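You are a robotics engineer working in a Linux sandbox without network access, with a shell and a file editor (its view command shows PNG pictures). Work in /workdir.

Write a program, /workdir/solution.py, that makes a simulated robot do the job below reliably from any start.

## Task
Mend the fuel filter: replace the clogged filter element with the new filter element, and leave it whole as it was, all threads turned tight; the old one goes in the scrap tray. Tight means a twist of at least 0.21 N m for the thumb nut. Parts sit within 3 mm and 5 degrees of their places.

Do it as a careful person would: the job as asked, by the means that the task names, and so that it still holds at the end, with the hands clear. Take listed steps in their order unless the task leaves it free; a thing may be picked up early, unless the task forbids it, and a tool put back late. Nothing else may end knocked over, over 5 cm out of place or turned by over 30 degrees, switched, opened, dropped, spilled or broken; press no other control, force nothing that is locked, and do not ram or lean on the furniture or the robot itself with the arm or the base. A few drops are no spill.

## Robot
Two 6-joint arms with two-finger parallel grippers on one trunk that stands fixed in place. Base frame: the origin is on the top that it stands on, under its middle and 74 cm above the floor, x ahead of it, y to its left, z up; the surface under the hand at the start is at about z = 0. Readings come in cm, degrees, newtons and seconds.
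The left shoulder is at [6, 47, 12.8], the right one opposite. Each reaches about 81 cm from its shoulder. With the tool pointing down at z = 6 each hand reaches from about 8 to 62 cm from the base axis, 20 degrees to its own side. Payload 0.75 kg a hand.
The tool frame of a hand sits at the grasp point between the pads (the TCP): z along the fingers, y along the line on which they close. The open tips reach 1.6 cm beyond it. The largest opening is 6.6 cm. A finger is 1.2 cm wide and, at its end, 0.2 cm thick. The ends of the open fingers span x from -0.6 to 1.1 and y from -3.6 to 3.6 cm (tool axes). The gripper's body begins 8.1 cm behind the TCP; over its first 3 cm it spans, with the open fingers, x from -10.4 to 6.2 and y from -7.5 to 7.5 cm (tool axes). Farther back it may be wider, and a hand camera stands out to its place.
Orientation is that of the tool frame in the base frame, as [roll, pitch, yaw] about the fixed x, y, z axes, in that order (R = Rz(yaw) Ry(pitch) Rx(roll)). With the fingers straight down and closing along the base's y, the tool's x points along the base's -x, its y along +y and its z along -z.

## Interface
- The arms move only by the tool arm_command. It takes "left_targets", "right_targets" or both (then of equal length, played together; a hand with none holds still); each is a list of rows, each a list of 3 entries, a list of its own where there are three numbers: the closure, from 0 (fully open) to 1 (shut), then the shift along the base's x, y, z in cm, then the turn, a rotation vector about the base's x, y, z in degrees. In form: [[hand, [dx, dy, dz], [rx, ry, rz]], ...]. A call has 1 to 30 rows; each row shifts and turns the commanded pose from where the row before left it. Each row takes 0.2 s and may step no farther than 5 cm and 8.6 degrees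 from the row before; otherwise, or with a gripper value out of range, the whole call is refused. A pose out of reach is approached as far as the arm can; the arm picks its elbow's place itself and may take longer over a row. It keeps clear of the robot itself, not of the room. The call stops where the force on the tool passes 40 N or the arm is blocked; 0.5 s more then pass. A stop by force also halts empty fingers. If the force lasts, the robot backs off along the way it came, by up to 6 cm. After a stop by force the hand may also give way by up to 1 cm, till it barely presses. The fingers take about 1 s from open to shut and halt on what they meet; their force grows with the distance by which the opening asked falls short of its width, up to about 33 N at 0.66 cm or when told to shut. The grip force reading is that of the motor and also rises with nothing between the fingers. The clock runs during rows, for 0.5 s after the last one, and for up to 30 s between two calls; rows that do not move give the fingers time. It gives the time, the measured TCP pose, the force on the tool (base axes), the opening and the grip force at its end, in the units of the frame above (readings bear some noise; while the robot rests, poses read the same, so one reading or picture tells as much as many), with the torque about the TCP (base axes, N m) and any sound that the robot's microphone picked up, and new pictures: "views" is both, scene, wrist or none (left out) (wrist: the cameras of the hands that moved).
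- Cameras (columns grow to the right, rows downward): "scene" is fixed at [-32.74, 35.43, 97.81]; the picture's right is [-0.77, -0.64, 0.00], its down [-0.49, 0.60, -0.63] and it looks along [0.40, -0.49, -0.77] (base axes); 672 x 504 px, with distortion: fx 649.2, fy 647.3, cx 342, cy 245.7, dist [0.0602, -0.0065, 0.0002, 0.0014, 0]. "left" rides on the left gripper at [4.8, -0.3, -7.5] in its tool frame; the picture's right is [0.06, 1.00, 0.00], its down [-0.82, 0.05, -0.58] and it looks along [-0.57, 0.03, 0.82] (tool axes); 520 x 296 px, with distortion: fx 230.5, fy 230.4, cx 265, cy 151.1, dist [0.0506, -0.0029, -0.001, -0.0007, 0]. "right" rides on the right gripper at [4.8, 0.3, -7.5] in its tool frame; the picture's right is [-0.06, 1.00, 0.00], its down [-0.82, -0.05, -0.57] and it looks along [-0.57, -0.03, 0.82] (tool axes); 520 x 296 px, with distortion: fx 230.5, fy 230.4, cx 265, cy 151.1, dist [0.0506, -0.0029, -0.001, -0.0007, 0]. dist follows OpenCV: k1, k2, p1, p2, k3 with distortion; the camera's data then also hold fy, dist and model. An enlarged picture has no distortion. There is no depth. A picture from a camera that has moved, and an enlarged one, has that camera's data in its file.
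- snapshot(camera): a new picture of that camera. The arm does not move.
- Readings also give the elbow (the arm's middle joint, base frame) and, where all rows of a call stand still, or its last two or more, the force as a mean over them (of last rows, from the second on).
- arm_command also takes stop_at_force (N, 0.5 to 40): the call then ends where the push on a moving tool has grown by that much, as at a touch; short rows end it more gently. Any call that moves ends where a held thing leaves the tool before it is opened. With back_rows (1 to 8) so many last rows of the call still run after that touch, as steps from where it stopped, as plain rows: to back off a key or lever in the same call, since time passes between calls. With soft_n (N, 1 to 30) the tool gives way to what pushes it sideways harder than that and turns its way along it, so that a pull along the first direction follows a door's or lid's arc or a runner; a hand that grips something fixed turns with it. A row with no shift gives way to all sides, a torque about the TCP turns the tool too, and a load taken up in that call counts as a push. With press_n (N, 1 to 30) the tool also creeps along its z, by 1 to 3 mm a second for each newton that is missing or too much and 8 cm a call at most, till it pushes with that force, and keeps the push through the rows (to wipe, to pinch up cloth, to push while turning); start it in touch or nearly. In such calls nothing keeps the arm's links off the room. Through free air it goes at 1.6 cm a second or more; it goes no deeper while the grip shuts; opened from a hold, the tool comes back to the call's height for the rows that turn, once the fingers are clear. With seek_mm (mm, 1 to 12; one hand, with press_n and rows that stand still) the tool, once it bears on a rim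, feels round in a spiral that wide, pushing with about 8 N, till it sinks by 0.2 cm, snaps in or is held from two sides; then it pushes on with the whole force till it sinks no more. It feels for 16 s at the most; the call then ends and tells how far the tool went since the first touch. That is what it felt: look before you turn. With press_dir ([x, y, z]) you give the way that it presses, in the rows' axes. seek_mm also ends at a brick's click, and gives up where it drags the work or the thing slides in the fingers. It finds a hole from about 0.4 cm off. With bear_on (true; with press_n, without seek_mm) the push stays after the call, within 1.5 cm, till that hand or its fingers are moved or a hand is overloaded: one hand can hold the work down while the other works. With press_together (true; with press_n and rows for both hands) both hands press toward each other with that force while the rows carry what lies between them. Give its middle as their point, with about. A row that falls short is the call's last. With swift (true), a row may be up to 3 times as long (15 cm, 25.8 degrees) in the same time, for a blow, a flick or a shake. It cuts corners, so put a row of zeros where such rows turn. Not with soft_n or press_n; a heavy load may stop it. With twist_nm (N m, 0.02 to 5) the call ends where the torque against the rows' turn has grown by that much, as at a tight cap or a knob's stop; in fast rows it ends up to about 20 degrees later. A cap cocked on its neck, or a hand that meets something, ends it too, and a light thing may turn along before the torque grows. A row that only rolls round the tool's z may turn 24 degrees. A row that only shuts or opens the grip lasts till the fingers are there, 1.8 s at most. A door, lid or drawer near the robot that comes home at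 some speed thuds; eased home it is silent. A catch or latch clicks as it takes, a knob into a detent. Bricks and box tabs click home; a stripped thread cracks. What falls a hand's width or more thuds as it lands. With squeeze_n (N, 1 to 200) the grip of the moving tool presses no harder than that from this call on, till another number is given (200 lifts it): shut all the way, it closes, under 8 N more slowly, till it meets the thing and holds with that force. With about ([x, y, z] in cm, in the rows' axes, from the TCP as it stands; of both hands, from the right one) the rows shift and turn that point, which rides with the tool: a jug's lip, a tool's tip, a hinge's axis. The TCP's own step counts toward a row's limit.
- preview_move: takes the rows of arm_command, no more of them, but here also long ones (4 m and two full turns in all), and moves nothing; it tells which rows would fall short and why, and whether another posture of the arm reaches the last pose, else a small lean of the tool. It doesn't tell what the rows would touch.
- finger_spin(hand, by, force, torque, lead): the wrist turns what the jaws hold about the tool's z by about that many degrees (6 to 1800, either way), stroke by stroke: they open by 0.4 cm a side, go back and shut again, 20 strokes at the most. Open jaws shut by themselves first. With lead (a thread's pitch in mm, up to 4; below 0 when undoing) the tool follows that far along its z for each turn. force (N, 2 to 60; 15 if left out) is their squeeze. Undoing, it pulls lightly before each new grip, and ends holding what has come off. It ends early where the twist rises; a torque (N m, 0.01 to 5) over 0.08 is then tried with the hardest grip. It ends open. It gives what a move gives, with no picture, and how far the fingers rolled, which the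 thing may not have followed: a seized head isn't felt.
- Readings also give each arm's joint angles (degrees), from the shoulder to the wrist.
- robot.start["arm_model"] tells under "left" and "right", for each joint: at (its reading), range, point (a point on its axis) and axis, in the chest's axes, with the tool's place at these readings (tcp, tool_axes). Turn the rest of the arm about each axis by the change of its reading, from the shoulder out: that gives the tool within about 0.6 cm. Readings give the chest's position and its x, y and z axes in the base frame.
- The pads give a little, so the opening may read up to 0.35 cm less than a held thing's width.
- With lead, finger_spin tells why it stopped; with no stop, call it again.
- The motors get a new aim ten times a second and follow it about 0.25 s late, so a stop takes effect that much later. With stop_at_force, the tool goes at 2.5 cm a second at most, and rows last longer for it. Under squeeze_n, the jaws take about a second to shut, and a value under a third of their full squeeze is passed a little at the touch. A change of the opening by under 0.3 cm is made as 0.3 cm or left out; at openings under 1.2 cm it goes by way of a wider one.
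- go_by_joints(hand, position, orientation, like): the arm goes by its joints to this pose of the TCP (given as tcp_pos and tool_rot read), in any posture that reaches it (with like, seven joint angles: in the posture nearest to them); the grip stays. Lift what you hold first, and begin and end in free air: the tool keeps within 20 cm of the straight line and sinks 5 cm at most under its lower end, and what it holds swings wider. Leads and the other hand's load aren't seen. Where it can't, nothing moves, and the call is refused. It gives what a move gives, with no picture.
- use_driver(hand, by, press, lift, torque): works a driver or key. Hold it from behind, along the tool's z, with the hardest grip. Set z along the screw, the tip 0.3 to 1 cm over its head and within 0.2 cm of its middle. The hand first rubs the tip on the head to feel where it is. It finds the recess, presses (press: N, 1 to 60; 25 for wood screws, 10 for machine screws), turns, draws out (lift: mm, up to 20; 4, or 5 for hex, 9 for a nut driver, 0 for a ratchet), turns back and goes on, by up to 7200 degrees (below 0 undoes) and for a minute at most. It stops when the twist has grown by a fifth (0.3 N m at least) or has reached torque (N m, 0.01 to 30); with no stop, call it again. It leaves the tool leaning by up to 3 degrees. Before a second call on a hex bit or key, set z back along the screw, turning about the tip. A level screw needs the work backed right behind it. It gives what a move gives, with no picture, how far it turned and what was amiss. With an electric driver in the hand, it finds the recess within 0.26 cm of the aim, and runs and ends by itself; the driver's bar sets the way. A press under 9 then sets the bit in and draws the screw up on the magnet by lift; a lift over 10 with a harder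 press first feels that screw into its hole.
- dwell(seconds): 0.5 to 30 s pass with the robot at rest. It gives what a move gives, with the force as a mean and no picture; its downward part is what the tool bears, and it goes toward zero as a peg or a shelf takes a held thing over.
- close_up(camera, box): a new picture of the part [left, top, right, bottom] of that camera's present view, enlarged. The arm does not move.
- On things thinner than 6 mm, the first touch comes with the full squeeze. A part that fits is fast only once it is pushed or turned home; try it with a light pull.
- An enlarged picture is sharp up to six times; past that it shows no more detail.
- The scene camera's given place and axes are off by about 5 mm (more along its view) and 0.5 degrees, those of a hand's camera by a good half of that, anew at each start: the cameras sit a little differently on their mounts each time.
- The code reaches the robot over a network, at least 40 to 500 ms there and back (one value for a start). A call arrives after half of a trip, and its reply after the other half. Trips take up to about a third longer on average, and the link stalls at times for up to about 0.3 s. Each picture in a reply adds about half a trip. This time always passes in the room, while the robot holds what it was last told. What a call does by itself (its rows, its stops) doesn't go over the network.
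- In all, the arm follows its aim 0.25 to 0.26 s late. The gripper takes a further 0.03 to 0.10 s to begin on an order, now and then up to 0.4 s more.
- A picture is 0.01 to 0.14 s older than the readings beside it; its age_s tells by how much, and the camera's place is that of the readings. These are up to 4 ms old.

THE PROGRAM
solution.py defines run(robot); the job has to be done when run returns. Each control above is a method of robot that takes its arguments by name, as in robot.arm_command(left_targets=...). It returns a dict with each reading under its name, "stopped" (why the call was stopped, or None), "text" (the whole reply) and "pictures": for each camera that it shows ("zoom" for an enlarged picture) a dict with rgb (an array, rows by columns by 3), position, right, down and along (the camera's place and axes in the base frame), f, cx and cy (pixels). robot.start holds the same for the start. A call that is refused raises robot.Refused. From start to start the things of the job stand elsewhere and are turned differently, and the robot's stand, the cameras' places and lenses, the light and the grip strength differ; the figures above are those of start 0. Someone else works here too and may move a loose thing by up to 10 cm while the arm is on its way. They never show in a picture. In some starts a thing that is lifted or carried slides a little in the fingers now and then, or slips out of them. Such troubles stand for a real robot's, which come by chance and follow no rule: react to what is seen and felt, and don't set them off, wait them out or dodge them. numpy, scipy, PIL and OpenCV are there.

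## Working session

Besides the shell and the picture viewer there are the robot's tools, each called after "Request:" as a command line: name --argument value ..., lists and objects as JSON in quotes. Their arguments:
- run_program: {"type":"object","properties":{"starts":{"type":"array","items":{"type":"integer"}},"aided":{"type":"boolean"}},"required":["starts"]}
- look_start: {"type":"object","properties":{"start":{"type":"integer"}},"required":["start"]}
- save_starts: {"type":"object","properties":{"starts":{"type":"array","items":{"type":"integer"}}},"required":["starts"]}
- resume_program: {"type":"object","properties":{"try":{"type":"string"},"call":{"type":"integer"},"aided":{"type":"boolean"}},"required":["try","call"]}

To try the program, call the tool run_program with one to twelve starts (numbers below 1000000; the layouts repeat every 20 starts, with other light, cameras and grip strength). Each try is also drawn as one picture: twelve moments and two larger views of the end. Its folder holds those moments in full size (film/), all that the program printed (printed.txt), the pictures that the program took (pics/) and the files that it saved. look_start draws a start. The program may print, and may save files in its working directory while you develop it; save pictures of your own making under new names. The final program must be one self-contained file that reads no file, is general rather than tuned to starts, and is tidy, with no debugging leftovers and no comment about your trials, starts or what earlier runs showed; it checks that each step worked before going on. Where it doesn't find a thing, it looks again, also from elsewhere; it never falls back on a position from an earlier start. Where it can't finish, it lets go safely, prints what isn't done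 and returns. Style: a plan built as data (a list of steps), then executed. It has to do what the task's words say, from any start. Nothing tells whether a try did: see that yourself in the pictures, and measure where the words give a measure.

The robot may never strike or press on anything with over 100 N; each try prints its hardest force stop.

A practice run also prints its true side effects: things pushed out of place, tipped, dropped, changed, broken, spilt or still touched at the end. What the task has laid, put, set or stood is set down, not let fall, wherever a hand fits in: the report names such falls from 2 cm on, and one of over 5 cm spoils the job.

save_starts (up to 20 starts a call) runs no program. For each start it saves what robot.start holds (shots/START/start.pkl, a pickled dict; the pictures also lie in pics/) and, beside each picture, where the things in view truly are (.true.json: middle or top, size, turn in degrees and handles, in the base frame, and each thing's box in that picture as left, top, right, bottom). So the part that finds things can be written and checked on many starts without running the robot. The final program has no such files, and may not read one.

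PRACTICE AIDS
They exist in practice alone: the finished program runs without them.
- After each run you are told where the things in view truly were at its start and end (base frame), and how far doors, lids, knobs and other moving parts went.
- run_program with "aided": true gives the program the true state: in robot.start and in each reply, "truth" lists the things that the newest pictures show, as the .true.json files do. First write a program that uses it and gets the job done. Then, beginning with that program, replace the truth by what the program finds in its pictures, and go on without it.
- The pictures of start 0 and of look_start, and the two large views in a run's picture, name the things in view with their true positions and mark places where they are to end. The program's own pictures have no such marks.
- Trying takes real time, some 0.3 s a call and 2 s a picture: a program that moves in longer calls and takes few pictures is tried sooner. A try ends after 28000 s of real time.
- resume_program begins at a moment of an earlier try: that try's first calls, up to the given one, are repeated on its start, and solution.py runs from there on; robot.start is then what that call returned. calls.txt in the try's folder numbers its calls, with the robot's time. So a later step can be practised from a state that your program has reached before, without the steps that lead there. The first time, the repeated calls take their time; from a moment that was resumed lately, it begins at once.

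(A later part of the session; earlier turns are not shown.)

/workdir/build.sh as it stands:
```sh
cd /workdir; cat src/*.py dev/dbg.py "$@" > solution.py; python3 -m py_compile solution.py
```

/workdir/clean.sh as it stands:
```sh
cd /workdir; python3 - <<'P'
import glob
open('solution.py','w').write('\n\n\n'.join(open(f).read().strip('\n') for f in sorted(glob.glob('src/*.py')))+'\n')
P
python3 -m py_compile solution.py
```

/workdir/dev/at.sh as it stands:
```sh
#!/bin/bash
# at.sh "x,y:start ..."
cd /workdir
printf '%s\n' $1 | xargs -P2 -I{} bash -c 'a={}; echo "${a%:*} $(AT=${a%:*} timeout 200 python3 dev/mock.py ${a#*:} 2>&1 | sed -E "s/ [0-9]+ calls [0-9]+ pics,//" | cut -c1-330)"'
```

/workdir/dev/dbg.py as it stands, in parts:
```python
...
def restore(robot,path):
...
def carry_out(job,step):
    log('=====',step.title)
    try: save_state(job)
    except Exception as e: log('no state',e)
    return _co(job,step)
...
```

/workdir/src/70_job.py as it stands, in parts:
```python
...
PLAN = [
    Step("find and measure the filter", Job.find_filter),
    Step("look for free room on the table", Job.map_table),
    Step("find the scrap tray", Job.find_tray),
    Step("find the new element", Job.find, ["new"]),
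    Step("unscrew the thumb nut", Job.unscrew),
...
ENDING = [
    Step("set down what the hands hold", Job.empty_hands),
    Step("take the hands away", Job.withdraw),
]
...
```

```bash
cd /workdir; sed 's/  */ /g' runs/063_start3103/log.txt | grep -v -E "settle|cal f|matches|travel" | cut -c1-200 | head -34
```

```text
[460s #214] ===== put the clogged element in the scrap tray
[466s #218] tray [29.4 6.3 0. ] 90.0 [[30.0, 6.0, 0.4], -90.0]
[485s #226] judge [26.04 6.87 3.1 ] lean 92 to 91 score 0.59 [0.47, 0.57, 0.62]
[485s #226] judge [27.14 6.53 5.15] lean 49 to 66 score 0.33 [0.19, 0.27, 0.4]
[485s #226] judge [27.4 8.79 5.15] lean 134 to 139 score 0.32 [0.16, 0.31, 0.39]
[485s #226] inspected clogged element [26.1 7.2 2.7] True [26.04 6.87 3.1 ] lean 92 to 91 true [26.4, 6.6, 3.0] tilt 90 yaw 180.0
[509s #230] tray [29.4 6.3 0. ] 90.0 [[30.0, 6.0, 0.4], -90.0]
[509s #230] next move clogged element left grip tilt 90 w 5.3 to [29.4 6.3 3.1] lean 90 to 90 goal cpu 5.8
[553s #245] calibrated left [ 27.35 -15.39 0. ] -269.96 true [15.1, -25.8, 2.9]
[553s #245] next move clogged element left grip tilt 90 w 5.3 to [29.4 6.3 3.1] lean 90 to 90 goal cpu 5.6
[570s #249] measure clogged element 2.5 True (0.78, [0.7, -0.04, 0.04, 0.0, 0.0, 0.04]) [26.74 6.83 3.14] lean 88 to -89 true [26.4, 6.6, 3.0] tilt 90 yaw 180.0
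[572s #251] measure clogged element 0.8 True (0.78, [0.09, 0.03, 0.03, 0.39, 0.01, -0.25]) [26.83 6.85 3.18] lean 88 to -89 true [26.4, 6.6, 3.0] tilt 90 yaw 180.0
[586s #263] advance -> None n 12 end [-0.07 0.05 0.04] Fz [1, -1, 0, 0, 1, 0, 0, -1, 1, -1, -1, -1] Fxy [ 1.8 -2.8]
[586s #264] measure clogged element 0.6 True (0.77, [-0.05, -0.01, -0.02, 0.72, 0.01, -0.08]) [26.78 6.84 3.16] lean 88 to -89 true [26.4, 6.6, 3.0] tilt 90 yaw 180.0
[594s #270] closed clogged element 5.16 31.7
[597s #271] STOPPED arm_command stopped in row 11 (left hand): the held thing left the tool; the commanded pose is now the measured one
[599s #272] released clogged element 3 [27.11 7.13 8.39] lean 88 to -89
[599s #272] PRINT put the clogged element in the scrap tray: the clogged element slipped out of the fingers
[604s #274] TRUTH moved clogged filter element [26.4 6.6 3. ] -> [32.5 6. 3.1] tilt 90
[606s #276] tray [30. 6. 0.] 90.0 [[29.8, 6.0, 0.4], -90.0]
[625s #284] judge [32.79 5.69 3.1 ] lean 89 to 83 score 0.69 [0.72, 0.69, 0.59]
[625s #284] judge [33.79 5.35 3.1 ] lean 90 to 15 score 0.18 [0.24, 0.18, 0.19]
[625s #284] judge [32.71 4.86 4.5 ] lean 1 to 102 score 0.11 [0.28, 0.18, 0.23]
[625s #284] inspected clogged element [33. 5.4 2.7] True [32.79 5.69 3.1 ] lean 88 to 83 true [32.5, 6.0, 3.1] tilt 90 yaw -6.0
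[635s #288] tray [30. 6. 0.] 90.0 [[29.8, 6.0, 0.4], -90.0]
[635s #288] next move clogged element left grip tilt -90 w 5.3 to [30. 6. 3.1] lean 90 to 90 goal cpu 5.8
[651s #292] measure clogged element 2.5 True (0.55, [-0.15, 0.09, 0.11, -0.12, 0.01, 1.01]) [32.64 5.77 3.21] lean 88 to 84 true [32.5, 6.0, 3.1] tilt 90 yaw -6.0
[656s #297] measure clogged element 0.8 True (0.65, [0.02, -0.01, 0.0, -0.03, 0.0, -0.08]) [32.66 5.76 3.22] lean 88 to 84 true [32.5, 6.0, 3.1] tilt 90 yaw -6.0
[672s #310] advance -> None n 13 end [ 0.1 -0.18 0.15] Fz [0, -1, 1, 0, 1, 1, 1, 2, 1, 1, -1, 1, 0] Fxy [0. 1.7]
[672s #311] measure clogged element 0.6 True (0.8, [-0.05, -0.04, 0.23, -0.84, 0.08, -0.2]) [32.61 5.72 3.45] lean 88 to 84 true [32.5, 6.0, 3.1] tilt 90 yaw -6.0
[676s #313] closed clogged element 5.13 31.9
[688s #317] hold clogged element [0.92, 0.48, 0.45] d [ 0.05 -0.02 0.58 -0. -0.53 0.21] [29.97 6.34 8.03] lean 90 to 90 true [29.7, 6.6, 7.8] tilt 91 yaw 0.0
[703s #330] advance -> 0.16 n 11 end [ 0.01 -0.04 0.16] Fz [0, 0, 1, 0, 0, 1, 1, 0, 0, 1, 9] Fxy [0.5 0.2]
[706s #332] released clogged element 1 [30.05 5.92 3.27] lean 90 to 90
```

```bash
cd /workdir && cat > dev/t22.py <<'P'
def run(robot):
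    job=restore(robot,'/workdir/runs/061_start3108/state_578.pkl')
    for step in ENDING+PLAN[9:]+ENDING: carry_out(job,step)
P
./build.sh dev/t22.py
```

```text
(no output)
```

Request:
resume_program --try "061_start3108" --call 578 --aided true

```text
start 3108: the program ran to its end; ended at 1791 s after 307 calls; force stops 0; side effects: none; picture: runs/064_start3108/film.png
truly, at the start (base frame, cm): new filter element middle [21.5, -24.3, 4.1], turned 32.0 degrees; filter cover middle [12.0, -10.0, 9.7], turned -90.0 degrees; thumb nut middle [12.0, -10.0, 13.5], turned -90.0 degrees; scrap top [15.0, 11.0, 0.4], turned -90.0 degrees; duct tape middle [44.0, -65.0, 2.4], turned -30.0 degrees; leaflet middle [40.3, -16.1, 13.3], turned -91.0 degrees; valve pack middle [14.4, 26.0, 1.1], turned 180.0 degrees
truly, at the end (base frame, cm): filter cover middle [11.9, -10.0, 9.7], turned -115.0 degrees; thumb nut middle [12.0, -10.0, 13.5], turned 55.0 degrees; clogged filter element middle [14.9, 11.1, 4.5], turned -88.0 degrees; scrap top [15.0, 11.0, 0.4], turned -90.0 degrees; duct tape middle [44.0, -65.0, 2.4], turned -30.0 degrees; leaflet middle [40.3, -16.1, 13.3], turned -91.0 degrees; valve pack middle [14.4, 26.0, 1.1], turned 180.0 degrees
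```

```bash
cd /workdir; sed 's/  */ /g' runs/064_start3108/log.txt | grep -E "=====|next move|PRINT|released|TEXT|inspected|STOPPED" | cut -c1-200 | head -40
```

```text
[1293s #578] ===== set down what the hands hold
[1293s #578] next move cover right grip tilt -140 w 0.4 to [ 15. -31.5 3.18] lean 139 to -135 goal cpu 15.8
[1330s #593] released cover 1 [ 15.05 -31.6 3.39] lean 139 to -135
[1332s #594] ===== take the hands away
[1339s #597] ===== put the cover on
[1339s #597] next move cover right grip tilt -140 w 0.4 to [ -3. -28.5 3.7] lean 90 to 0 STOP cpu 8.8
[1402s #637] released cover 1 [ -3.06 -28.41 3.49] lean 90 to 1
[1423s #645] inspected cover [ -3.06 -28.41 3.7 ] True [ -3.16 -27.03 3.7 ] lean 90 to 0 true [-2.5, -27.3, 3.7] tilt 90 yaw -90.0
[1423s #645] next move cover right grip tilt -40 w 3.1 to [ 15. -31.5 2.9] lean 0 to 0 STOP cpu 7.9
[1495s #685] released cover 1 [ 14.97 -31.51 2.85] lean 0 to 26
[1512s #692] inspected cover [ 14.97 -31.51 2.9 ] True [ 14.96 -31.47 2.9 ] lean 0 to -70 true [15.5, -31.7, 2.9] tilt 0 yaw -142.0
[1512s #692] next move cover right grip tilt 0 w 3.1 to [11.38 -9.71 9.7 ] lean 0 to 0 goal cpu 0.6
[1576s #744] released cover 0 [11.33 -9.66 9.73] lean 0 to -9
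[1579s #747] ===== start the thumb nut on its thread
[1579s #747] next move thumb nut right grip tilt 0 w 3.1 to [11.38 -9.71 14.8 ] lean 0 to 0 goal cpu 0.5
[1632s #786] ===== turn the thumb nut tight
[1774s #877] ===== see that the scrap tray is in its place
[1781s #881] ===== set down what the hands hold
[1781s #881] ===== take the hands away
```

```bash
cd /workdir && ./clean.sh && cp solution.py dev/clean_065.py && rm -rf dev/src_065 && cp -r src dev/src_065 && wc -l solution.py && awk 'length>120' solution.py; python3 -m pyflakes solution.py 2>&1 | head; dev/at.sh "13,5:19 27,5:1 12,-10:0 30,-12:3"
```

```text
1941 solution.py
python3.13: No module named pyflakes
27,5 1 769s leaflet 9.0 pole 0.0 cpu 11 call calr (15,16) l0 (14,2) l0 (30,28) r20 l0 l0
13,5 19 780s leaflet 9.0 pole 0.0 cpu 11 call calr (26,15) l0 (0,18) r10 (10,-18) l0 l0 l0
30,-12 3 703s leaflet 9.0 pole 0.0 cpu 11 calr (20,-24) r0 (30,-28) r30 (33,10) r0 r0 r0
12,-10 0 716s leaflet 9.0 pole 0.0 cpu 11 calr (0,-21) r0 (26,-20) r20 (15,10) r0 r0 r0
```

Request:
run_program --starts '[4012,4013,4014,4015,4016,4017,4018,4019,5000,5001,5002,5006]'

```text
start 4012: the program ran to its end; ended at 1011 s after 579 calls; force stops 0; side effects: none; picture: runs/065_start4012/film.png
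truly, at the start (base frame, cm): new filter element middle [22.3, -18.2, 4.1], turned -85.0 degrees; filter cover middle [27.0, 5.0, 9.7], turned -90.0 degrees; thumb nut middle [27.0, 5.0, 13.5], turned -90.0 degrees; scrap top [30.0, 26.0, 0.4], turned -90.0 degrees; scrap tray middle [30.0, 26.0, 1.8], turned -90.0 degrees; leaflet middle [54.0, 6.7, 13.3], turned -101.0 degrees; valve pack middle [29.4, 41.0, 1.1], turned 180.0 degrees
truly, at the end (base frame, cm): filter cover middle [26.9, 5.0, 9.7], turned -95.0 degrees; thumb nut middle [27.0, 5.0, 13.5], turned 58.0 degrees; clogged filter element middle [30.3, 27.2, 4.5], turned -65.0 degrees; scrap top [30.0, 26.0, 0.4], turned -90.0 degrees; valve pack middle [29.4, 41.0, 1.1], turned 180.0 degrees; scrap tray middle [30.0, 26.0, 1.8], turned -90.0 degrees; duct tape middle [59.0, -50.0, 2.4], turned -30.0 degrees
set the cover aside: the cover slipped out of the fingers
put the new element in: the new element slipped out of the fingers
Done: the filter is whole and tight with the new element, and the old one is in the scrap tray.

start 4013: the program ran to its end; ended at 764 s after 507 calls; force stops 0; side effects: none; picture: runs/065_start4013/film.png
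truly, at the start (base frame, cm): new filter element middle [21.4, -22.8, 4.1], turned 126.0 degrees; filter cover middle [12.0, -10.0, 9.7], turned -90.0 degrees; thumb nut middle [12.0, -10.0, 13.5], turned -90.0 degrees; scrap top [15.0, 11.0, 0.4], turned -90.0 degrees; leaflet middle [42.2, -13.7, 13.3], turned -102.0 degrees; duct tape middle [44.0, -65.0, 2.4], turned -30.0 degrees; valve pack middle [14.4, 26.0, 1.1], turned 180.0 degrees
truly, at the end (base frame, cm): filter cover middle [12.1, -10.0, 9.7], turned -83.0 degrees; thumb nut middle [12.0, -10.0, 13.5], turned 54.0 degrees; clogged filter element middle [15.1, 12.5, 4.5], turned -88.0 degrees; scrap top [15.0, 11.1, 0.4], turned -90.0 degrees; duct tape middle [44.0, -65.0, 2.4], turned -30.0 degrees; valve pack middle [14.4, 26.0, 1.1], turned 180.0 degrees; leaflet middle [42.2, -13.7, 13.3], turned -102.0 degrees
Done: the filter is whole and tight with the new element, and the old one is in the scrap tray.

start 4014: the program ran to its end; ended at 914 s after 523 calls; force stops 0; side effects: none; picture: runs/065_start4014/film.png
truly, at the start (base frame, cm): new filter element middle [6.1, -21.2, 4.1], turned 93.0 degrees; filter cover middle [12.0, -10.0, 9.7], turned -90.0 degrees; thumb nut middle [12.0, -10.0, 13.5], turned -90.0 degrees; scrap top [15.0, 11.0, 0.4], turned -90.0 degrees; leaflet middle [41.7, -3.5, 13.3], turned -99.0 degrees; valve pack middle [14.4, 26.0, 1.1], turned 180.0 degrees; duct tape middle [44.0, -65.0, 2.4], turned -30.0 degrees
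truly, at the end (base frame, cm): filter cover middle [12.1, -10.0, 9.7], turned -88.0 degrees; thumb nut middle [12.0, -10.0, 13.5], turned 60.0 degrees; clogged filter element middle [15.1, 9.4, 4.5], turned -89.0 degrees; scrap top [15.0, 11.1, 0.4], turned -90.0 degrees; duct tape middle [44.0, -65.0, 2.4], turned -30.0 degrees; valve pack middle [14.4, 26.0, 1.1], turned 180.0 degrees
set the thumb nut aside: the thumb nut slipped out of the fingers
start the thumb nut on its thread: the thumb nut slipped out of the fingers
Done: the filter is whole and tight with the new element, and the old one is in the scrap tray.

start 4015: the program ran to its end; ended at 916 s after 459 calls; force stops 0; side effects: none; picture: runs/065_start4015/film.png
truly, at the start (base frame, cm): new filter element middle [15.2, -23.4, 4.1], turned -105.0 degrees; filter cover middle [12.0, -10.0, 9.7], turned -90.0 degrees; thumb nut middle [12.0, -10.0, 13.5], turned -90.0 degrees; scrap top [15.0, 11.0, 0.4], turned -90.0 degrees; leaflet middle [39.0, -15.6, 13.3], turned -88.0 degrees; valve pack middle [14.4, 26.0, 1.1], turned 180.0 degrees
truly, at the end (base frame, cm): filter cover middle [12.0, -10.0, 9.7], turned -84.0 degrees; thumb nut middle [12.0, -10.0, 13.5], turned 99.0 degrees; clogged filter element middle [14.7, 9.5, 4.5], turned -85.0 degrees; scrap top [15.0, 11.0, 0.4], turned -90.0 degrees; duct tape middle [44.0, -65.0, 2.4], turned -30.0 degrees; valve pack middle [14.4, 26.0, 1.1], turned 180.0 degrees; leaflet middle [39.0, -15.6, 13.3], turned -88.0 degrees
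set the thumb nut aside: the thumb nut slipped out of the fingers
Done: the filter is whole and tight with the new element, and the old one is in the scrap tray.

start 4016: the program ran to its end; ended at 806 s after 505 calls; force stops 0; side effects: none; picture: runs/065_start4016/film.png
truly, at the start (base frame, cm): new filter element middle [10.9, -24.4, 4.1], turned -32.0 degrees; filter cover middle [12.0, -10.0, 9.7], turned -90.0 degrees; thumb nut middle [12.0, -10.0, 13.5], turned -90.0 degrees; scrap top [15.0, 11.0, 0.4], turned -90.0 degrees; duct tape middle [44.0, -65.0, 2.4], turned -30.0 degrees; valve pack middle [14.4, 26.0, 1.1], turned 180.0 degrees
truly, at the end (base frame, cm): filter cover middle [12.0, -9.9, 9.7], turned -84.0 degrees; thumb nut middle [12.0, -10.0, 13.5], turned 105.0 degrees; clogged filter element middle [15.3, 10.8, 4.5], turned -60.0 degrees; scrap top [15.0, 11.0, 0.4], turned -90.0 degrees; duct tape middle [44.0, -65.0, 2.4], turned -30.0 degrees; valve pack middle [14.4, 26.0, 1.1], turned 180.0 degrees
Done: the filter is whole and tight with the new element, and the old one is in the scrap tray.

start 4017: the program ran to its end; ended at 818 s after 522 calls; force stops 0; side effects: none; picture: runs/065_start4017/film.png
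truly, at the start (base frame, cm): new filter element middle [15.6, -22.6, 4.1], turned 147.0 degrees; filter cover middle [27.0, -15.0, 9.7], turned -90.0 degrees; thumb nut middle [27.0, -15.0, 13.5], turned -90.0 degrees; scrap top [30.0, 6.0, 0.4], turned -90.0 degrees; valve pack middle [29.4, 21.0, 1.1], turned 180.0 degrees; leaflet middle [52.8, -8.5, 13.3], turned -94.0 degrees
truly, at the end (base frame, cm): filter cover middle [27.0, -15.0, 9.7], turned -83.0 degrees; thumb nut middle [27.0, -15.0, 13.5], turned -8.0 degrees; clogged filter element middle [30.0, 4.5, 4.5], turned -68.0 degrees; scrap top [30.0, 6.0, 0.4], turned -90.0 degrees; valve pack middle [29.4, 21.0, 1.1], turned 180.0 degrees
unscrew the thumb nut: the thumb nut slipped out of the fingers
Done: the filter is whole and tight with the new element, and the old one is in the scrap tray.

start 4018: the program ran to its end; ended at 855 s after 525 calls; force stops 0; side effects: none; picture: runs/065_start4018/film.png
truly, at the start (base frame, cm): new filter element middle [20.5, -26.0, 4.1], turned -40.0 degrees; filter cover middle [12.0, -10.0, 9.7], turned -90.0 degrees; thumb nut middle [12.0, -10.0, 13.5], turned -90.0 degrees; scrap top [15.0, 11.0, 0.4], turned -90.0 degrees; leaflet middle [40.5, -1.3, 13.3], turned -101.0 degrees; valve pack middle [14.4, 26.0, 1.1], turned 180.0 degrees
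truly, at the end (base frame, cm): filter cover middle [12.0, -10.1, 9.7], turned -83.0 degrees; thumb nut middle [12.0, -10.0, 13.5], turned 50.0 degrees; clogged filter element middle [15.1, 9.7, 4.5], turned -74.0 degrees; scrap top [15.0, 11.0, 0.4], turned -90.0 degrees; duct tape middle [44.0, -65.0, 2.4], turned -30.0 degrees; valve pack middle [14.4, 26.0, 1.1], turned 180.0 degrees
start the thumb nut on its thread: the thumb nut sits askew in the fingers
Done: the filter is whole and tight with the new element, and the old one is in the scrap tray.

start 4019: the program ran to its end; ended at 926 s after 503 calls; force stops 0; side effects: none; picture: runs/065_start4019/film.png
truly, at the start (base frame, cm): new filter element middle [11.2, 18.9, 4.1], turned -102.0 degrees; filter cover middle [13.0, 5.0, 9.7], turned 90.0 degrees; thumb nut middle [13.0, 5.0, 13.5], turned 90.0 degrees; ball bearing middle [36.6, 1.0, 0.7], turned 83.0 degrees; scrap tray middle [10.0, -16.0, 1.8], turned 90.0 degrees; valve pack middle [10.6, -31.0, 1.1], turned 0.0 degrees
truly, at the end (base frame, cm): new filter element middle [13.0, 5.0, 5.9], turned -102.0 degrees; filter cover middle [13.0, 5.0, 9.7], turned 83.0 degrees; thumb nut middle [13.0, 5.0, 13.5], turned -118.0 degrees; clogged filter element middle [9.8, -17.4, 4.5], turned 91.0 degrees; scrap top [10.0, -16.0, 0.4], turned 90.0 degrees; valve pack middle [10.6, -31.0, 1.1], turned 0.0 degrees
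Done: the filter is whole and tight with the new element, and the old one is in the scrap tray.

start 5000: the program ran to its end; ended at 804 s after 489 calls; force stops 0; side effects: none; picture: runs/065_start5000/film.png
truly, at the start (base frame, cm): new filter element middle [12.8, -23.5, 4.1], turned -125.0 degrees; filter cover middle [12.0, -10.0, 9.7], turned -90.0 degrees; thumb nut middle [12.0, -10.0, 13.5], turned -90.0 degrees; scrap top [15.0, 11.0, 0.4], turned -90.0 degrees; duct tape middle [44.0, -65.0, 2.4], turned -30.0 degrees; valve pack middle [14.4, 26.0, 1.1], turned 180.0 degrees
truly, at the end (base frame, cm): filter cover middle [12.0, -10.1, 9.7], turned -89.0 degrees; thumb nut middle [12.0, -10.0, 13.5], turned 58.0 degrees; clogged filter element middle [15.2, 9.4, 4.5], turned -120.0 degrees; scrap top [15.0, 11.0, 0.4], turned -90.0 degrees; duct tape middle [44.0, -65.0, 2.4], turned -30.0 degrees; valve pack middle [14.4, 26.0, 1.1], turned 180.0 degrees
Done: the filter is whole and tight with the new element, and the old one is in the scrap tray.

start 5001: the program ran to its end; ended at 1096 s after 618 calls; force stops 0; side effects: none; picture: runs/065_start5001/film.png
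truly, at the start (base frame, cm): new filter element middle [37.2, -13.5, 4.1], turned -56.0 degrees; filter cover middle [27.0, 5.0, 9.7], turned -90.0 degrees; thumb nut middle [27.0, 5.0, 13.5], turned -90.0 degrees; scrap top [30.0, 26.0, 0.4], turned -90.0 degrees; scrap tray middle [30.0, 26.0, 1.8], turned -90.0 degrees; valve pack middle [29.4, 41.0, 1.1], turned 180.0 degrees; leaflet middle [59.1, -1.5, 13.3], turned -94.0 degrees; ball bearing middle [3.4, 9.0, 0.7], turned -97.0 degrees; duct tape middle [59.0, -50.0, 2.4], turned -30.0 degrees
truly, at the end (base frame, cm): filter cover middle [27.0, 5.1, 9.7], turned -96.0 degrees; thumb nut middle [27.0, 5.0, 13.5], turned 59.0 degrees; clogged filter element middle [29.9, 27.1, 4.5], turned -66.0 degrees; scrap top [30.0, 26.0, 0.4], turned -90.0 degrees; valve pack middle [29.4, 41.0, 1.1], turned 180.0 degrees; scrap tray middle [30.0, 26.0, 1.8], turned -90.0 degrees; duct tape middle [59.0, -50.0, 2.4], turned -30.0 degrees
put the new element in: the new element is not where it was
Done: the filter is whole and tight with the new element, and the old one is in the scrap tray.

start 5002: the program ran to its end; ended at 884 s after 531 calls; force stops 0; side effects: none; picture: runs/065_start5002/film.png
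truly, at the start (base frame, cm): new filter element middle [30.6, -14.7, 4.1], turned -28.0 degrees; filter cover middle [27.0, 5.0, 9.7], turned -90.0 degrees; thumb nut middle [27.0, 5.0, 13.5], turned -90.0 degrees; scrap top [30.0, 26.0, 0.4], turned -90.0 degrees; scrap tray middle [30.0, 26.0, 1.8], turned -90.0 degrees; leaflet middle [54.0, 9.1, 13.3], turned -86.0 degrees; valve pack middle [29.4, 41.0, 1.1], turned 180.0 degrees
truly, at the end (base frame, cm): filter cover middle [27.0, 5.1, 9.7], turned -97.0 degrees; thumb nut middle [27.0, 5.0, 13.5], turned 59.0 degrees; clogged filter element middle [30.0, 27.4, 4.5], turned -63.0 degrees; scrap top [30.0, 26.0, 0.4], turned -90.0 degrees; valve pack middle [29.4, 41.0, 1.1], turned 180.0 degrees; scrap tray middle [30.0, 26.0, 1.8], turned -90.0 degrees; duct tape middle [59.0, -50.0, 2.4], turned -30.0 degrees
Done: the filter is whole and tight with the new element, and the old one is in the scrap tray.

start 5006: the program ran to its end; ended at 841 s after 513 calls; force stops 0; side effects: none; picture: runs/065_start5006/film.png
truly, at the start (base frame, cm): new filter element middle [26.2, -13.5, 4.1], turned 47.0 degrees; filter cover middle [27.0, 5.0, 9.7], turned -90.0 degrees; thumb nut middle [27.0, 5.0, 13.5], turned -90.0 degrees; scrap top [30.0, 26.0, 0.4], turned -90.0 degrees; scrap tray middle [30.0, 26.0, 1.8], turned -90.0 degrees; valve pack middle [29.4, 41.0, 1.1], turned 180.0 degrees; leaflet middle [54.5, 0.1, 13.3], turned -82.0 degrees; ball bearing middle [3.4, 9.0, 0.7], turned -97.0 degrees
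truly, at the end (base frame, cm): filter cover middle [26.9, 5.0, 9.7], turned -97.0 degrees; thumb nut middle [27.0, 5.0, 13.5], turned 56.0 degrees; clogged filter element middle [30.1, 27.2, 4.5], turned -67.0 degrees; valve pack middle [29.4, 41.0, 1.1], turned 180.0 degrees; scrap tray middle [30.0, 26.0, 1.8], turned -90.0 degrees; duct tape middle [59.0, -50.0, 2.4], turned -30.0 degrees
Done: the filter is whole and tight with the new element, and the old one is in the scrap tray.
```

```bash
cd /workdir; ls runs/065_start4012/film; python3 mont.py 4 0.5 $(for s in 4012 4013 4014 4015 4016 4017 4018 4019 5000 5001 5002 5006; do ls runs/065_start$s/pics/*zoom.png | sort -t/ -k4 -n | tail -1; done); cat mont.py
```

```text
00_0s.png
01_38s.png
02_69s.png
03_106s.png
04_162s.png
05_234s.png
06_367s.png
07_502s.png
08_652s.png
09_762s.png
10_891s.png
11_1011s.png
import sys
from PIL import Image, ImageDraw
def mont(files, out, cols=2, scale=1.0):
    ims=[Image.open(f).convert('RGB') for f in files]
    ims=[i.resize((int(i.width*scale),int(i.height*scale)),Image.LANCZOS) if scale!=1 else i for i in ims]
    rows=[ims[i:i+cols] for i in range(0,len(ims),cols)]
    W=max(sum(i.width for i in r) for r in rows); H=sum(max(i.height for i in r) for r in rows)
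    M=Image.new('RGB',(W,H)); y=0; k=0; d=ImageDraw.Draw(M)
    for r in rows:
        x=0
        for i in r:
            M.paste(i,(x,y)); d.text((x+3,y+2),files[k].split('/')[-1][:-4],fill=(255,0,255)); x+=i.width; k+=1
        y+=max(i.height for i in r)
    M.save(out)
if __name__=='__main__':
    mont(sys.argv[3:],'/workdir/pics/m.png',int(sys.argv[1]),float(sys.argv[2]))
```

View /workdir/runs/065_start4012/film.png

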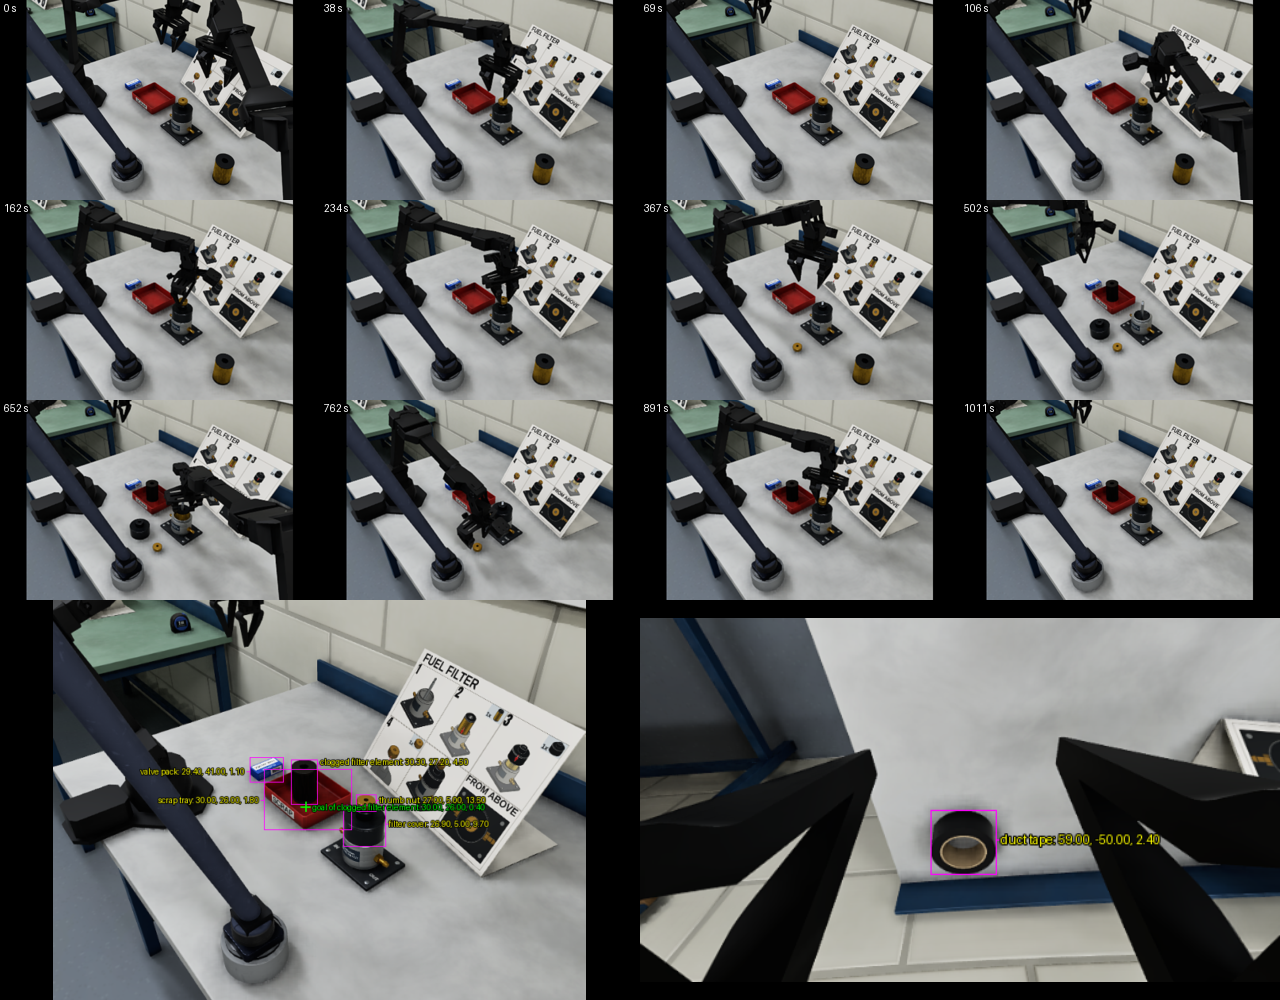

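View /workdir/pics/m.png

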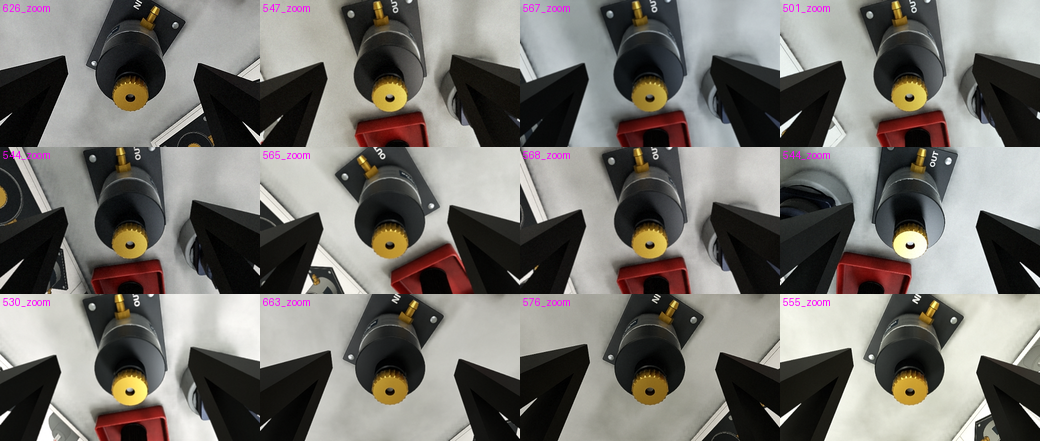

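```bash
cd /workdir && python3 mont.py 4 0.5 $(for s in 4012 4013 4014 4015 4016 4017 4018 4019 5000 5001 5002 5006; do ls runs/065_start$s/film/11_*; done)
```

```text
(no output)
```

View /workdir/pics/m.png

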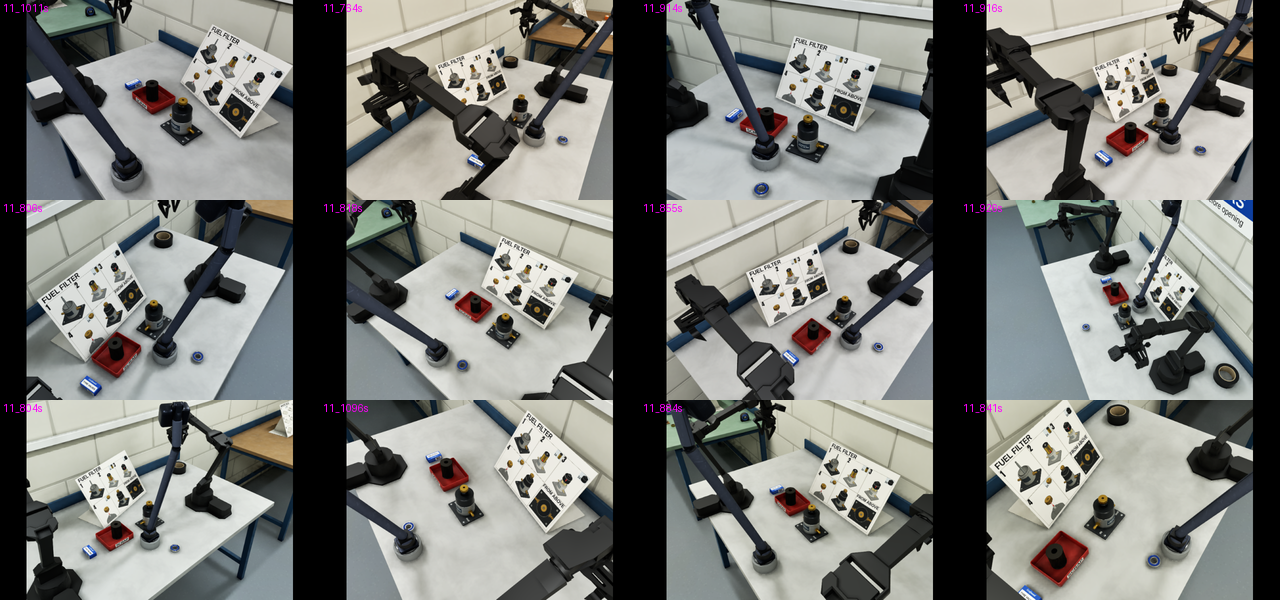

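```bash
cd /workdir && ./build.sh dev/stress.py && df -h /workdir | tail -1
```

```text
/dev/vda        252G   14G   68G  17% /
```

Request:
run_program --starts '[3112,3113,3114,3115,3116,3117,3118,3119,3120,3123,3126,3128]' --aided true

```text
start 3112: the program ran to its end; ended at 1224 s after 554 calls; force stops 4, the hardest at 56 N; side effects: none; picture: runs/066_start3112/film.png
truly, at the start (base frame, cm): new filter element middle [22.3, -18.3, 4.1], turned -85.0 degrees; filter cover middle [27.0, 5.0, 9.7], turned -90.0 degrees; thumb nut middle [27.0, 5.0, 13.5], turned -90.0 degrees; scrap top [30.0, 26.0, 0.4], turned -90.0 degrees; scrap tray middle [30.0, 26.0, 1.8], turned -90.0 degrees; leaflet middle [54.0, 6.6, 13.3], turned -101.0 degrees; valve pack middle [29.4, 41.0, 1.1], turned 180.0 degrees; ball bearing middle [3.4, 9.0, 0.7], turned -97.0 degrees
truly, at the end (base frame, cm): new filter element middle [27.0, 5.0, 5.9], turned -33.0 degrees; filter cover middle [27.1, 5.0, 9.7], turned -15.0 degrees; thumb nut middle [8.5, 0.2, 1.6], turned -71.0 degrees; clogged filter element middle [30.6, 27.2, 4.5], turned -58.0 degrees; scrap top [30.0, 26.0, 0.4], turned -90.0 degrees; valve pack middle [29.4, 41.0, 1.1], turned 180.0 degrees; scrap tray middle [30.0, 26.0, 1.8], turned -90.0 degrees; duct tape middle [59.0, -50.0, 2.4], turned -30.0 degrees
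set the thumb nut aside: the thumb nut slipped out of the fingers
set the cover aside: the cover slipped out of the fingers
put the new element in: the new element slipped out of the fingers
start the thumb nut on its thread: the left arm was stopped
start the thumb nut on its thread: the left arm was stopped
start the thumb nut on its thread: the left arm was stopped
start the thumb nut on its thread: the left arm was stopped
start the thumb nut on its thread: the left arm was stopped
start the thumb nut on its thread: the left arm was stopped
start the thumb nut on its thread: the fingers met something on their way to the thumb nut
start the thumb nut on its thread: the left arm was stopped
Not done: start the thumb nut on its thread; turn the thumb nut tight; see that the scrap tray is in its place

start 3113: the program ran to its end; ended at 821 s after 488 calls; force stops 0; side effects: none; picture: runs/066_start3113/film.png
truly, at the start (base frame, cm): new filter element middle [21.4, -22.8, 4.1], turned 126.0 degrees; filter cover middle [12.0, -10.0, 9.7], turned -90.0 degrees; thumb nut middle [12.0, -10.0, 13.5], turned -90.0 degrees; scrap top [15.0, 11.0, 0.4], turned -90.0 degrees; duct tape middle [44.0, -65.0, 2.4], turned -30.0 degrees; leaflet middle [42.2, -13.7, 13.3], turned -102.0 degrees; valve pack middle [14.4, 26.0, 1.1], turned 180.0 degrees
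truly, at the end (base frame, cm): filter cover middle [12.1, -10.1, 9.7], turned -85.0 degrees; thumb nut middle [12.0, -10.0, 13.5], turned 55.0 degrees; clogged filter element middle [15.3, 11.0, 4.5], turned -88.0 degrees; scrap top [15.1, 11.2, 0.4], turned -90.0 degrees; duct tape middle [44.0, -65.0, 2.4], turned -30.0 degrees; valve pack middle [14.4, 26.0, 1.1], turned 180.0 degrees; leaflet middle [42.2, -13.7, 13.3], turned -102.0 degrees
Done: the filter is whole and tight with the new element, and the old one is in the scrap tray.

start 3114: the program ran to its end; ended at 972 s after 557 calls; force stops 0; side effects: none; picture: runs/066_start3114/film.png
truly, at the start (base frame, cm): new filter element middle [6.1, -21.2, 4.1], turned 93.0 degrees; filter cover middle [12.0, -10.0, 9.7], turned -90.0 degrees; thumb nut middle [12.0, -10.0, 13.5], turned -90.0 degrees; scrap top [15.0, 11.0, 0.4], turned -90.0 degrees; leaflet middle [41.7, -3.5, 13.3], turned -99.0 degrees; duct tape middle [44.0, -65.0, 2.4], turned -30.0 degrees; valve pack middle [14.4, 26.0, 1.1], turned 180.0 degrees
truly, at the end (base frame, cm): filter cover middle [12.0, -10.0, 9.7], turned -88.0 degrees; thumb nut middle [12.0, -10.0, 13.5], turned 75.0 degrees; clogged filter element middle [14.9, 12.5, 4.5], turned -88.0 degrees; scrap top [15.0, 11.0, 0.4], turned -90.0 degrees; duct tape middle [44.0, -65.0, 2.4], turned -30.0 degrees; valve pack middle [14.4, 26.0, 1.1], turned 180.0 degrees
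put the new element in: the new element slipped out of the fingers
put the cover on: the cover slipped out of the fingers
Done: the filter is whole and tight with the new element, and the old one is in the scrap tray.

start 3115: the program ran to its end; ended at 1866 s after 949 calls; force stops 0; side effects: none; picture: runs/066_start3115/film.png
truly, at the start (base frame, cm): new filter element middle [15.2, -23.4, 4.1], turned -105.0 degrees; filter cover middle [12.0, -10.0, 9.7], turned -90.0 degrees; thumb nut middle [12.0, -10.0, 13.5], turned -90.0 degrees; scrap top [15.0, 11.0, 0.4], turned -90.0 degrees; leaflet middle [39.0, -15.6, 13.3], turned -88.0 degrees; duct tape middle [44.0, -65.0, 2.4], turned -30.0 degrees; valve pack middle [14.4, 26.0, 1.1], turned 180.0 degrees
truly, at the end (base frame, cm): filter cover middle [12.0, -10.0, 9.7], turned 30.0 degrees; thumb nut middle [12.0, -10.0, 13.5], turned 9.0 degrees; clogged filter element middle [14.7, 11.0, 4.5], turned -89.0 degrees; scrap top [15.0, 11.0, 0.4], turned -90.0 degrees; duct tape middle [44.0, -65.0, 2.4], turned -30.0 degrees; valve pack middle [14.4, 26.0, 1.1], turned 180.0 degrees; leaflet middle [39.0, -15.6, 13.3], turned -88.0 degrees
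set the thumb nut aside: the thumb nut slipped out of the fingers
set the cover aside: the cover slipped out of the fingers
put the new element in: the new element slipped out of the fingers
put the cover on: the cover slipped out of the fingers
put the cover on: the cover slipped out of the fingers
put the cover on: the cover slipped out of the fingers
put the cover on: the cover slipped out of the fingers
start the thumb nut on its thread: the thumb nut slipped out of the fingers
Done: the filter is whole and tight with the new element, and the old one is in the scrap tray.

start 3116: the program ran to its end; ended at 1415 s after 786 calls; force stops 0; side effects: ws filter cover was dropped, not set down; ws element new was dropped, not set down; picture: runs/066_start3116/film.png
truly, at the start (base frame, cm): new filter element middle [10.9, -24.4, 4.1], turned -32.0 degrees; filter cover middle [12.0, -10.0, 9.7], turned -90.0 degrees; thumb nut middle [12.0, -10.0, 13.5], turned -90.0 degrees; scrap top [15.0, 11.0, 0.4], turned -90.0 degrees; leaflet middle [33.6, -0.6, 13.3], turned -88.0 degrees; valve pack middle [14.4, 26.0, 1.1], turned 180.0 degrees
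truly, at the end (base frame, cm): filter cover middle [12.0, -10.0, 9.7], turned 27.0 degrees; thumb nut middle [12.0, -10.0, 13.5], turned 97.0 degrees; clogged filter element middle [15.4, 9.5, 4.5], turned -120.0 degrees; duct tape middle [44.0, -65.0, 2.4], turned -30.0 degrees; valve pack middle [14.4, 26.0, 1.1], turned 180.0 degrees
set the cover aside: the cover slipped out of the fingers
set the cover aside: the cover slipped out of the fingers
put the new element in: the new element slipped out of the fingers
put the new element in: the new element slipped out of the fingers
put the cover on: the cover slipped out of the fingers
Done: the filter is whole and tight with the new element, and the old one is in the scrap tray.

start 3117: the program ran to its end; ended at 1718 s after 823 calls; force stops 0; side effects: none; picture: runs/066_start3117/film.png
truly, at the start (base frame, cm): new filter element middle [15.6, -22.6, 4.1], turned 147.0 degrees; filter cover middle [27.0, -15.0, 9.7], turned -90.0 degrees; thumb nut middle [27.0, -15.0, 13.5], turned -90.0 degrees; scrap top [30.0, 6.0, 0.4], turned -90.0 degrees; leaflet middle [52.8, -8.5, 13.3], turned -94.0 degrees; valve pack middle [29.4, 21.0, 1.1], turned 180.0 degrees
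truly, at the end (base frame, cm): filter cover middle [27.0, -15.0, 9.7], turned -90.0 degrees; thumb nut middle [27.0, -15.0, 13.5], turned 122.0 degrees; clogged filter element middle [30.2, 4.6, 4.5], turned -112.0 degrees; scrap top [30.0, 6.0, 0.4], turned -90.0 degrees; valve pack middle [29.4, 21.0, 1.1], turned 180.0 degrees
set the thumb nut aside: the thumb nut slipped out of the fingers
start the thumb nut on its thread: the thumb nut slipped out of the fingers
start the thumb nut on its thread: the thumb nut slipped out of the fingers
Done: the filter is whole and tight with the new element, and the old one is in the scrap tray.

start 3118: the program ran to its end; ended at 923 s after 582 calls; force stops 0; side effects: none; picture: runs/066_start3118/film.png
truly, at the start (base frame, cm): new filter element middle [20.5, -26.0, 4.1], turned -40.0 degrees; filter cover middle [12.0, -10.0, 9.7], turned -90.0 degrees; thumb nut middle [12.0, -10.0, 13.5], turned -90.0 degrees; scrap top [15.0, 11.0, 0.4], turned -90.0 degrees; valve pack middle [14.4, 26.0, 1.1], turned 180.0 degrees; duct tape middle [44.0, -65.0, 2.4], turned -30.0 degrees; leaflet middle [40.5, -1.3, 13.3], turned -101.0 degrees
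truly, at the end (base frame, cm): filter cover middle [12.1, -9.9, 9.7], turned -83.0 degrees; thumb nut middle [12.0, -10.0, 13.5], turned 54.0 degrees; clogged filter element middle [14.8, 11.3, 4.5], turned -87.0 degrees; scrap top [15.0, 11.0, 0.4], turned -90.0 degrees; duct tape middle [44.0, -65.0, 2.4], turned -30.0 degrees; valve pack middle [14.4, 26.0, 1.1], turned 180.0 degrees
put the new element in: the new element slipped out of the fingers
put the new element in: the new element slipped out of the fingers
put the new element in: the new element slipped out of the fingers
put the new element in: the new element slipped out of the fingers
Done: the filter is whole and tight with the new element, and the old one is in the scrap tray.

start 3119: the program ran to its end; ended at 1175 s after 629 calls; force stops 0; side effects: none; picture: runs/066_start3119/film.png
truly, at the start (base frame, cm): new filter element middle [11.2, 18.9, 4.1], turned -102.0 degrees; filter cover middle [13.0, 5.0, 9.7], turned 90.0 degrees; thumb nut middle [13.0, 5.0, 13.5], turned 90.0 degrees; scrap top [10.0, -16.0, 0.4], turned 90.0 degrees; ball bearing middle [36.6, 1.0, 0.7], turned 83.0 degrees
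truly, at the end (base frame, cm): filter cover middle [13.0, 5.1, 9.7], turned 85.0 degrees; thumb nut middle [13.0, 5.0, 13.5], turned -112.0 degrees; clogged filter element middle [9.7, -14.1, 4.5], turned 94.0 degrees; scrap top [10.0, -15.9, 0.4], turned 90.0 degrees; valve pack middle [10.6, -31.0, 1.1], turned 0.0 degrees
set the cover aside: the cover slipped out of the fingers
put the new element in: the new element slipped out of the fingers
put the new element in: the new element slipped out of the fingers
put the new element in: the new element slipped out of the fingers
put the new element in: the new element slipped out of the fingers
start the thumb nut on its thread: the thumb nut is not where it was
Done: the filter is whole and tight with the new element, and the old one is in the scrap tray.

start 3120: the program ran to its end; ended at 1045 s after 602 calls; force stops 0; side effects: none; picture: runs/066_start3120/film.png
truly, at the start (base frame, cm): new filter element middle [12.9, -23.5, 4.1], turned -125.0 degrees; filter cover middle [12.0, -10.0, 9.7], turned -90.0 degrees; thumb nut middle [12.0, -10.0, 13.5], turned -90.0 degrees; scrap top [15.0, 11.0, 0.4], turned -90.0 degrees; duct tape middle [44.0, -65.0, 2.4], turned -30.0 degrees; valve pack middle [14.4, 26.0, 1.1], turned 180.0 degrees; leaflet middle [40.3, -6.0, 13.3], turned -72.0 degrees
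truly, at the end (base frame, cm): filter cover middle [11.9, -10.0, 9.7], turned -87.0 degrees; thumb nut middle [12.0, -10.0, 13.5], turned 158.0 degrees; clogged filter element middle [15.0, 9.7, 4.5], turned -119.0 degrees; scrap top [15.0, 11.0, 0.4], turned -90.0 degrees; duct tape middle [44.0, -65.0, 2.4], turned -30.0 degrees; valve pack middle [14.4, 26.0, 1.1], turned 180.0 degrees
set the thumb nut aside: the thumb nut slipped out of the fingers
put the new element in: the new element slipped out of the fingers
put the new element in: the new element slipped out of the fingers
Done: the filter is whole and tight with the new element, and the old one is in the scrap tray.

start 3123: the program ran to its end; ended at 918 s after 516 calls; force stops 0; side effects: none; picture: runs/066_start3123/film.png
truly, at the start (base frame, cm): new filter element middle [12.7, -10.9, 4.1], turned 139.0 degrees; filter cover middle [27.0, -15.0, 9.7], turned -90.0 degrees; thumb nut middle [27.0, -15.0, 13.5], turned -90.0 degrees; scrap top [30.0, 6.0, 0.4], turned -90.0 degrees; leaflet middle [45.0, -26.3, 13.3], turned -92.0 degrees; valve pack middle [29.4, 21.0, 1.1], turned 180.0 degrees
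truly, at the end (base frame, cm): filter cover middle [27.0, -14.9, 9.7], turned -98.0 degrees; thumb nut middle [27.0, -15.0, 13.5], turned 105.0 degrees; clogged filter element middle [29.8, 4.9, 4.5], turned -67.0 degrees; scrap top [30.0, 6.0, 0.4], turned -90.0 degrees; leaflet middle [45.0, -26.3, 13.3], turned -92.0 degrees; valve pack middle [29.4, 21.0, 1.1], turned 180.0 degrees
set the thumb nut aside: the thumb nut slipped out of the fingers
set the cover aside: the cover slipped out of the fingers
set the cover aside: the cover slipped out of the fingers
put the cover on: the cover slipped out of the fingers
Done: the filter is whole and tight with the new element, and the old one is in the scrap tray.

start 3126: the program ran to its end; ended at 1259 s after 648 calls; force stops 0; side effects: none; picture: runs/066_start3126/film.png
truly, at the start (base frame, cm): new filter element middle [26.2, -13.5, 4.1], turned 47.0 degrees; filter cover middle [27.0, 5.0, 9.7], turned -90.0 degrees; thumb nut middle [27.0, 5.0, 13.5], turned -90.0 degrees; scrap top [30.0, 26.0, 0.4], turned -90.0 degrees; scrap tray middle [30.0, 26.0, 1.8], turned -90.0 degrees; leaflet middle [54.5, 0.1, 13.3], turned -82.0 degrees; valve pack middle [29.4, 41.0, 1.1], turned 180.0 degrees; ball bearing middle [3.4, 9.0, 0.7], turned -97.0 degrees
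truly, at the end (base frame, cm): filter cover middle [27.0, 5.1, 9.7], turned -106.0 degrees; thumb nut middle [27.0, 5.0, 13.5], turned -107.0 degrees; clogged filter element middle [30.0, 27.1, 4.5], turned -66.0 degrees; valve pack middle [29.4, 41.0, 1.1], turned 180.0 degrees; scrap tray middle [30.0, 26.0, 1.8], turned -90.0 degrees; duct tape middle [59.0, -50.0, 2.4], turned -30.0 degrees
set the thumb nut aside: the thumb nut slipped out of the fingers
put the new element in: the new element slipped out of the fingers
put the cover on: the cover slipped out of the fingers
put the cover on: the cover is not where it was
Done: the filter is whole and tight with the new element, and the old one is in the scrap tray.

start 3128: the program ran to its end; ended at 1232 s after 680 calls; force stops 0; side effects: none; picture: runs/066_start3128/film.png
truly, at the start (base frame, cm): new filter element middle [21.5, -24.3, 4.1], turned 32.0 degrees; filter cover middle [12.0, -10.0, 9.7], turned -90.0 degrees; thumb nut middle [12.0, -10.0, 13.5], turned -90.0 degrees; scrap top [15.0, 11.0, 0.4], turned -90.0 degrees; leaflet middle [40.4, -16.1, 13.3], turned -90.0 degrees; valve pack middle [14.4, 26.0, 1.1], turned 180.0 degrees
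truly, at the end (base frame, cm): filter cover middle [12.0, -10.0, 9.7], turned 138.0 degrees; thumb nut middle [12.0, -10.0, 13.5], turned -33.0 degrees; clogged filter element middle [15.1, 11.0, 4.5], turned -89.0 degrees; scrap top [15.0, 11.0, 0.4], turned -90.0 degrees; duct tape middle [44.0, -65.0, 2.4], turned -30.0 degrees; leaflet middle [40.9, -16.2, 13.3], turned -91.0 degrees; valve pack middle [14.4, 26.0, 1.1], turned 180.0 degrees
set the cover aside: the cover slipped out of the fingers
put the new element in: the new element slipped out of the fingers
start the thumb nut on its thread: the thumb nut slipped out of the fingers
Done: the filter is whole and tight with the new element, and the old one is in the scrap tray.
```

```bash
cd /workdir && ./clean.sh && cmp solution.py dev/clean_065.py
```

```text
(no output)
```

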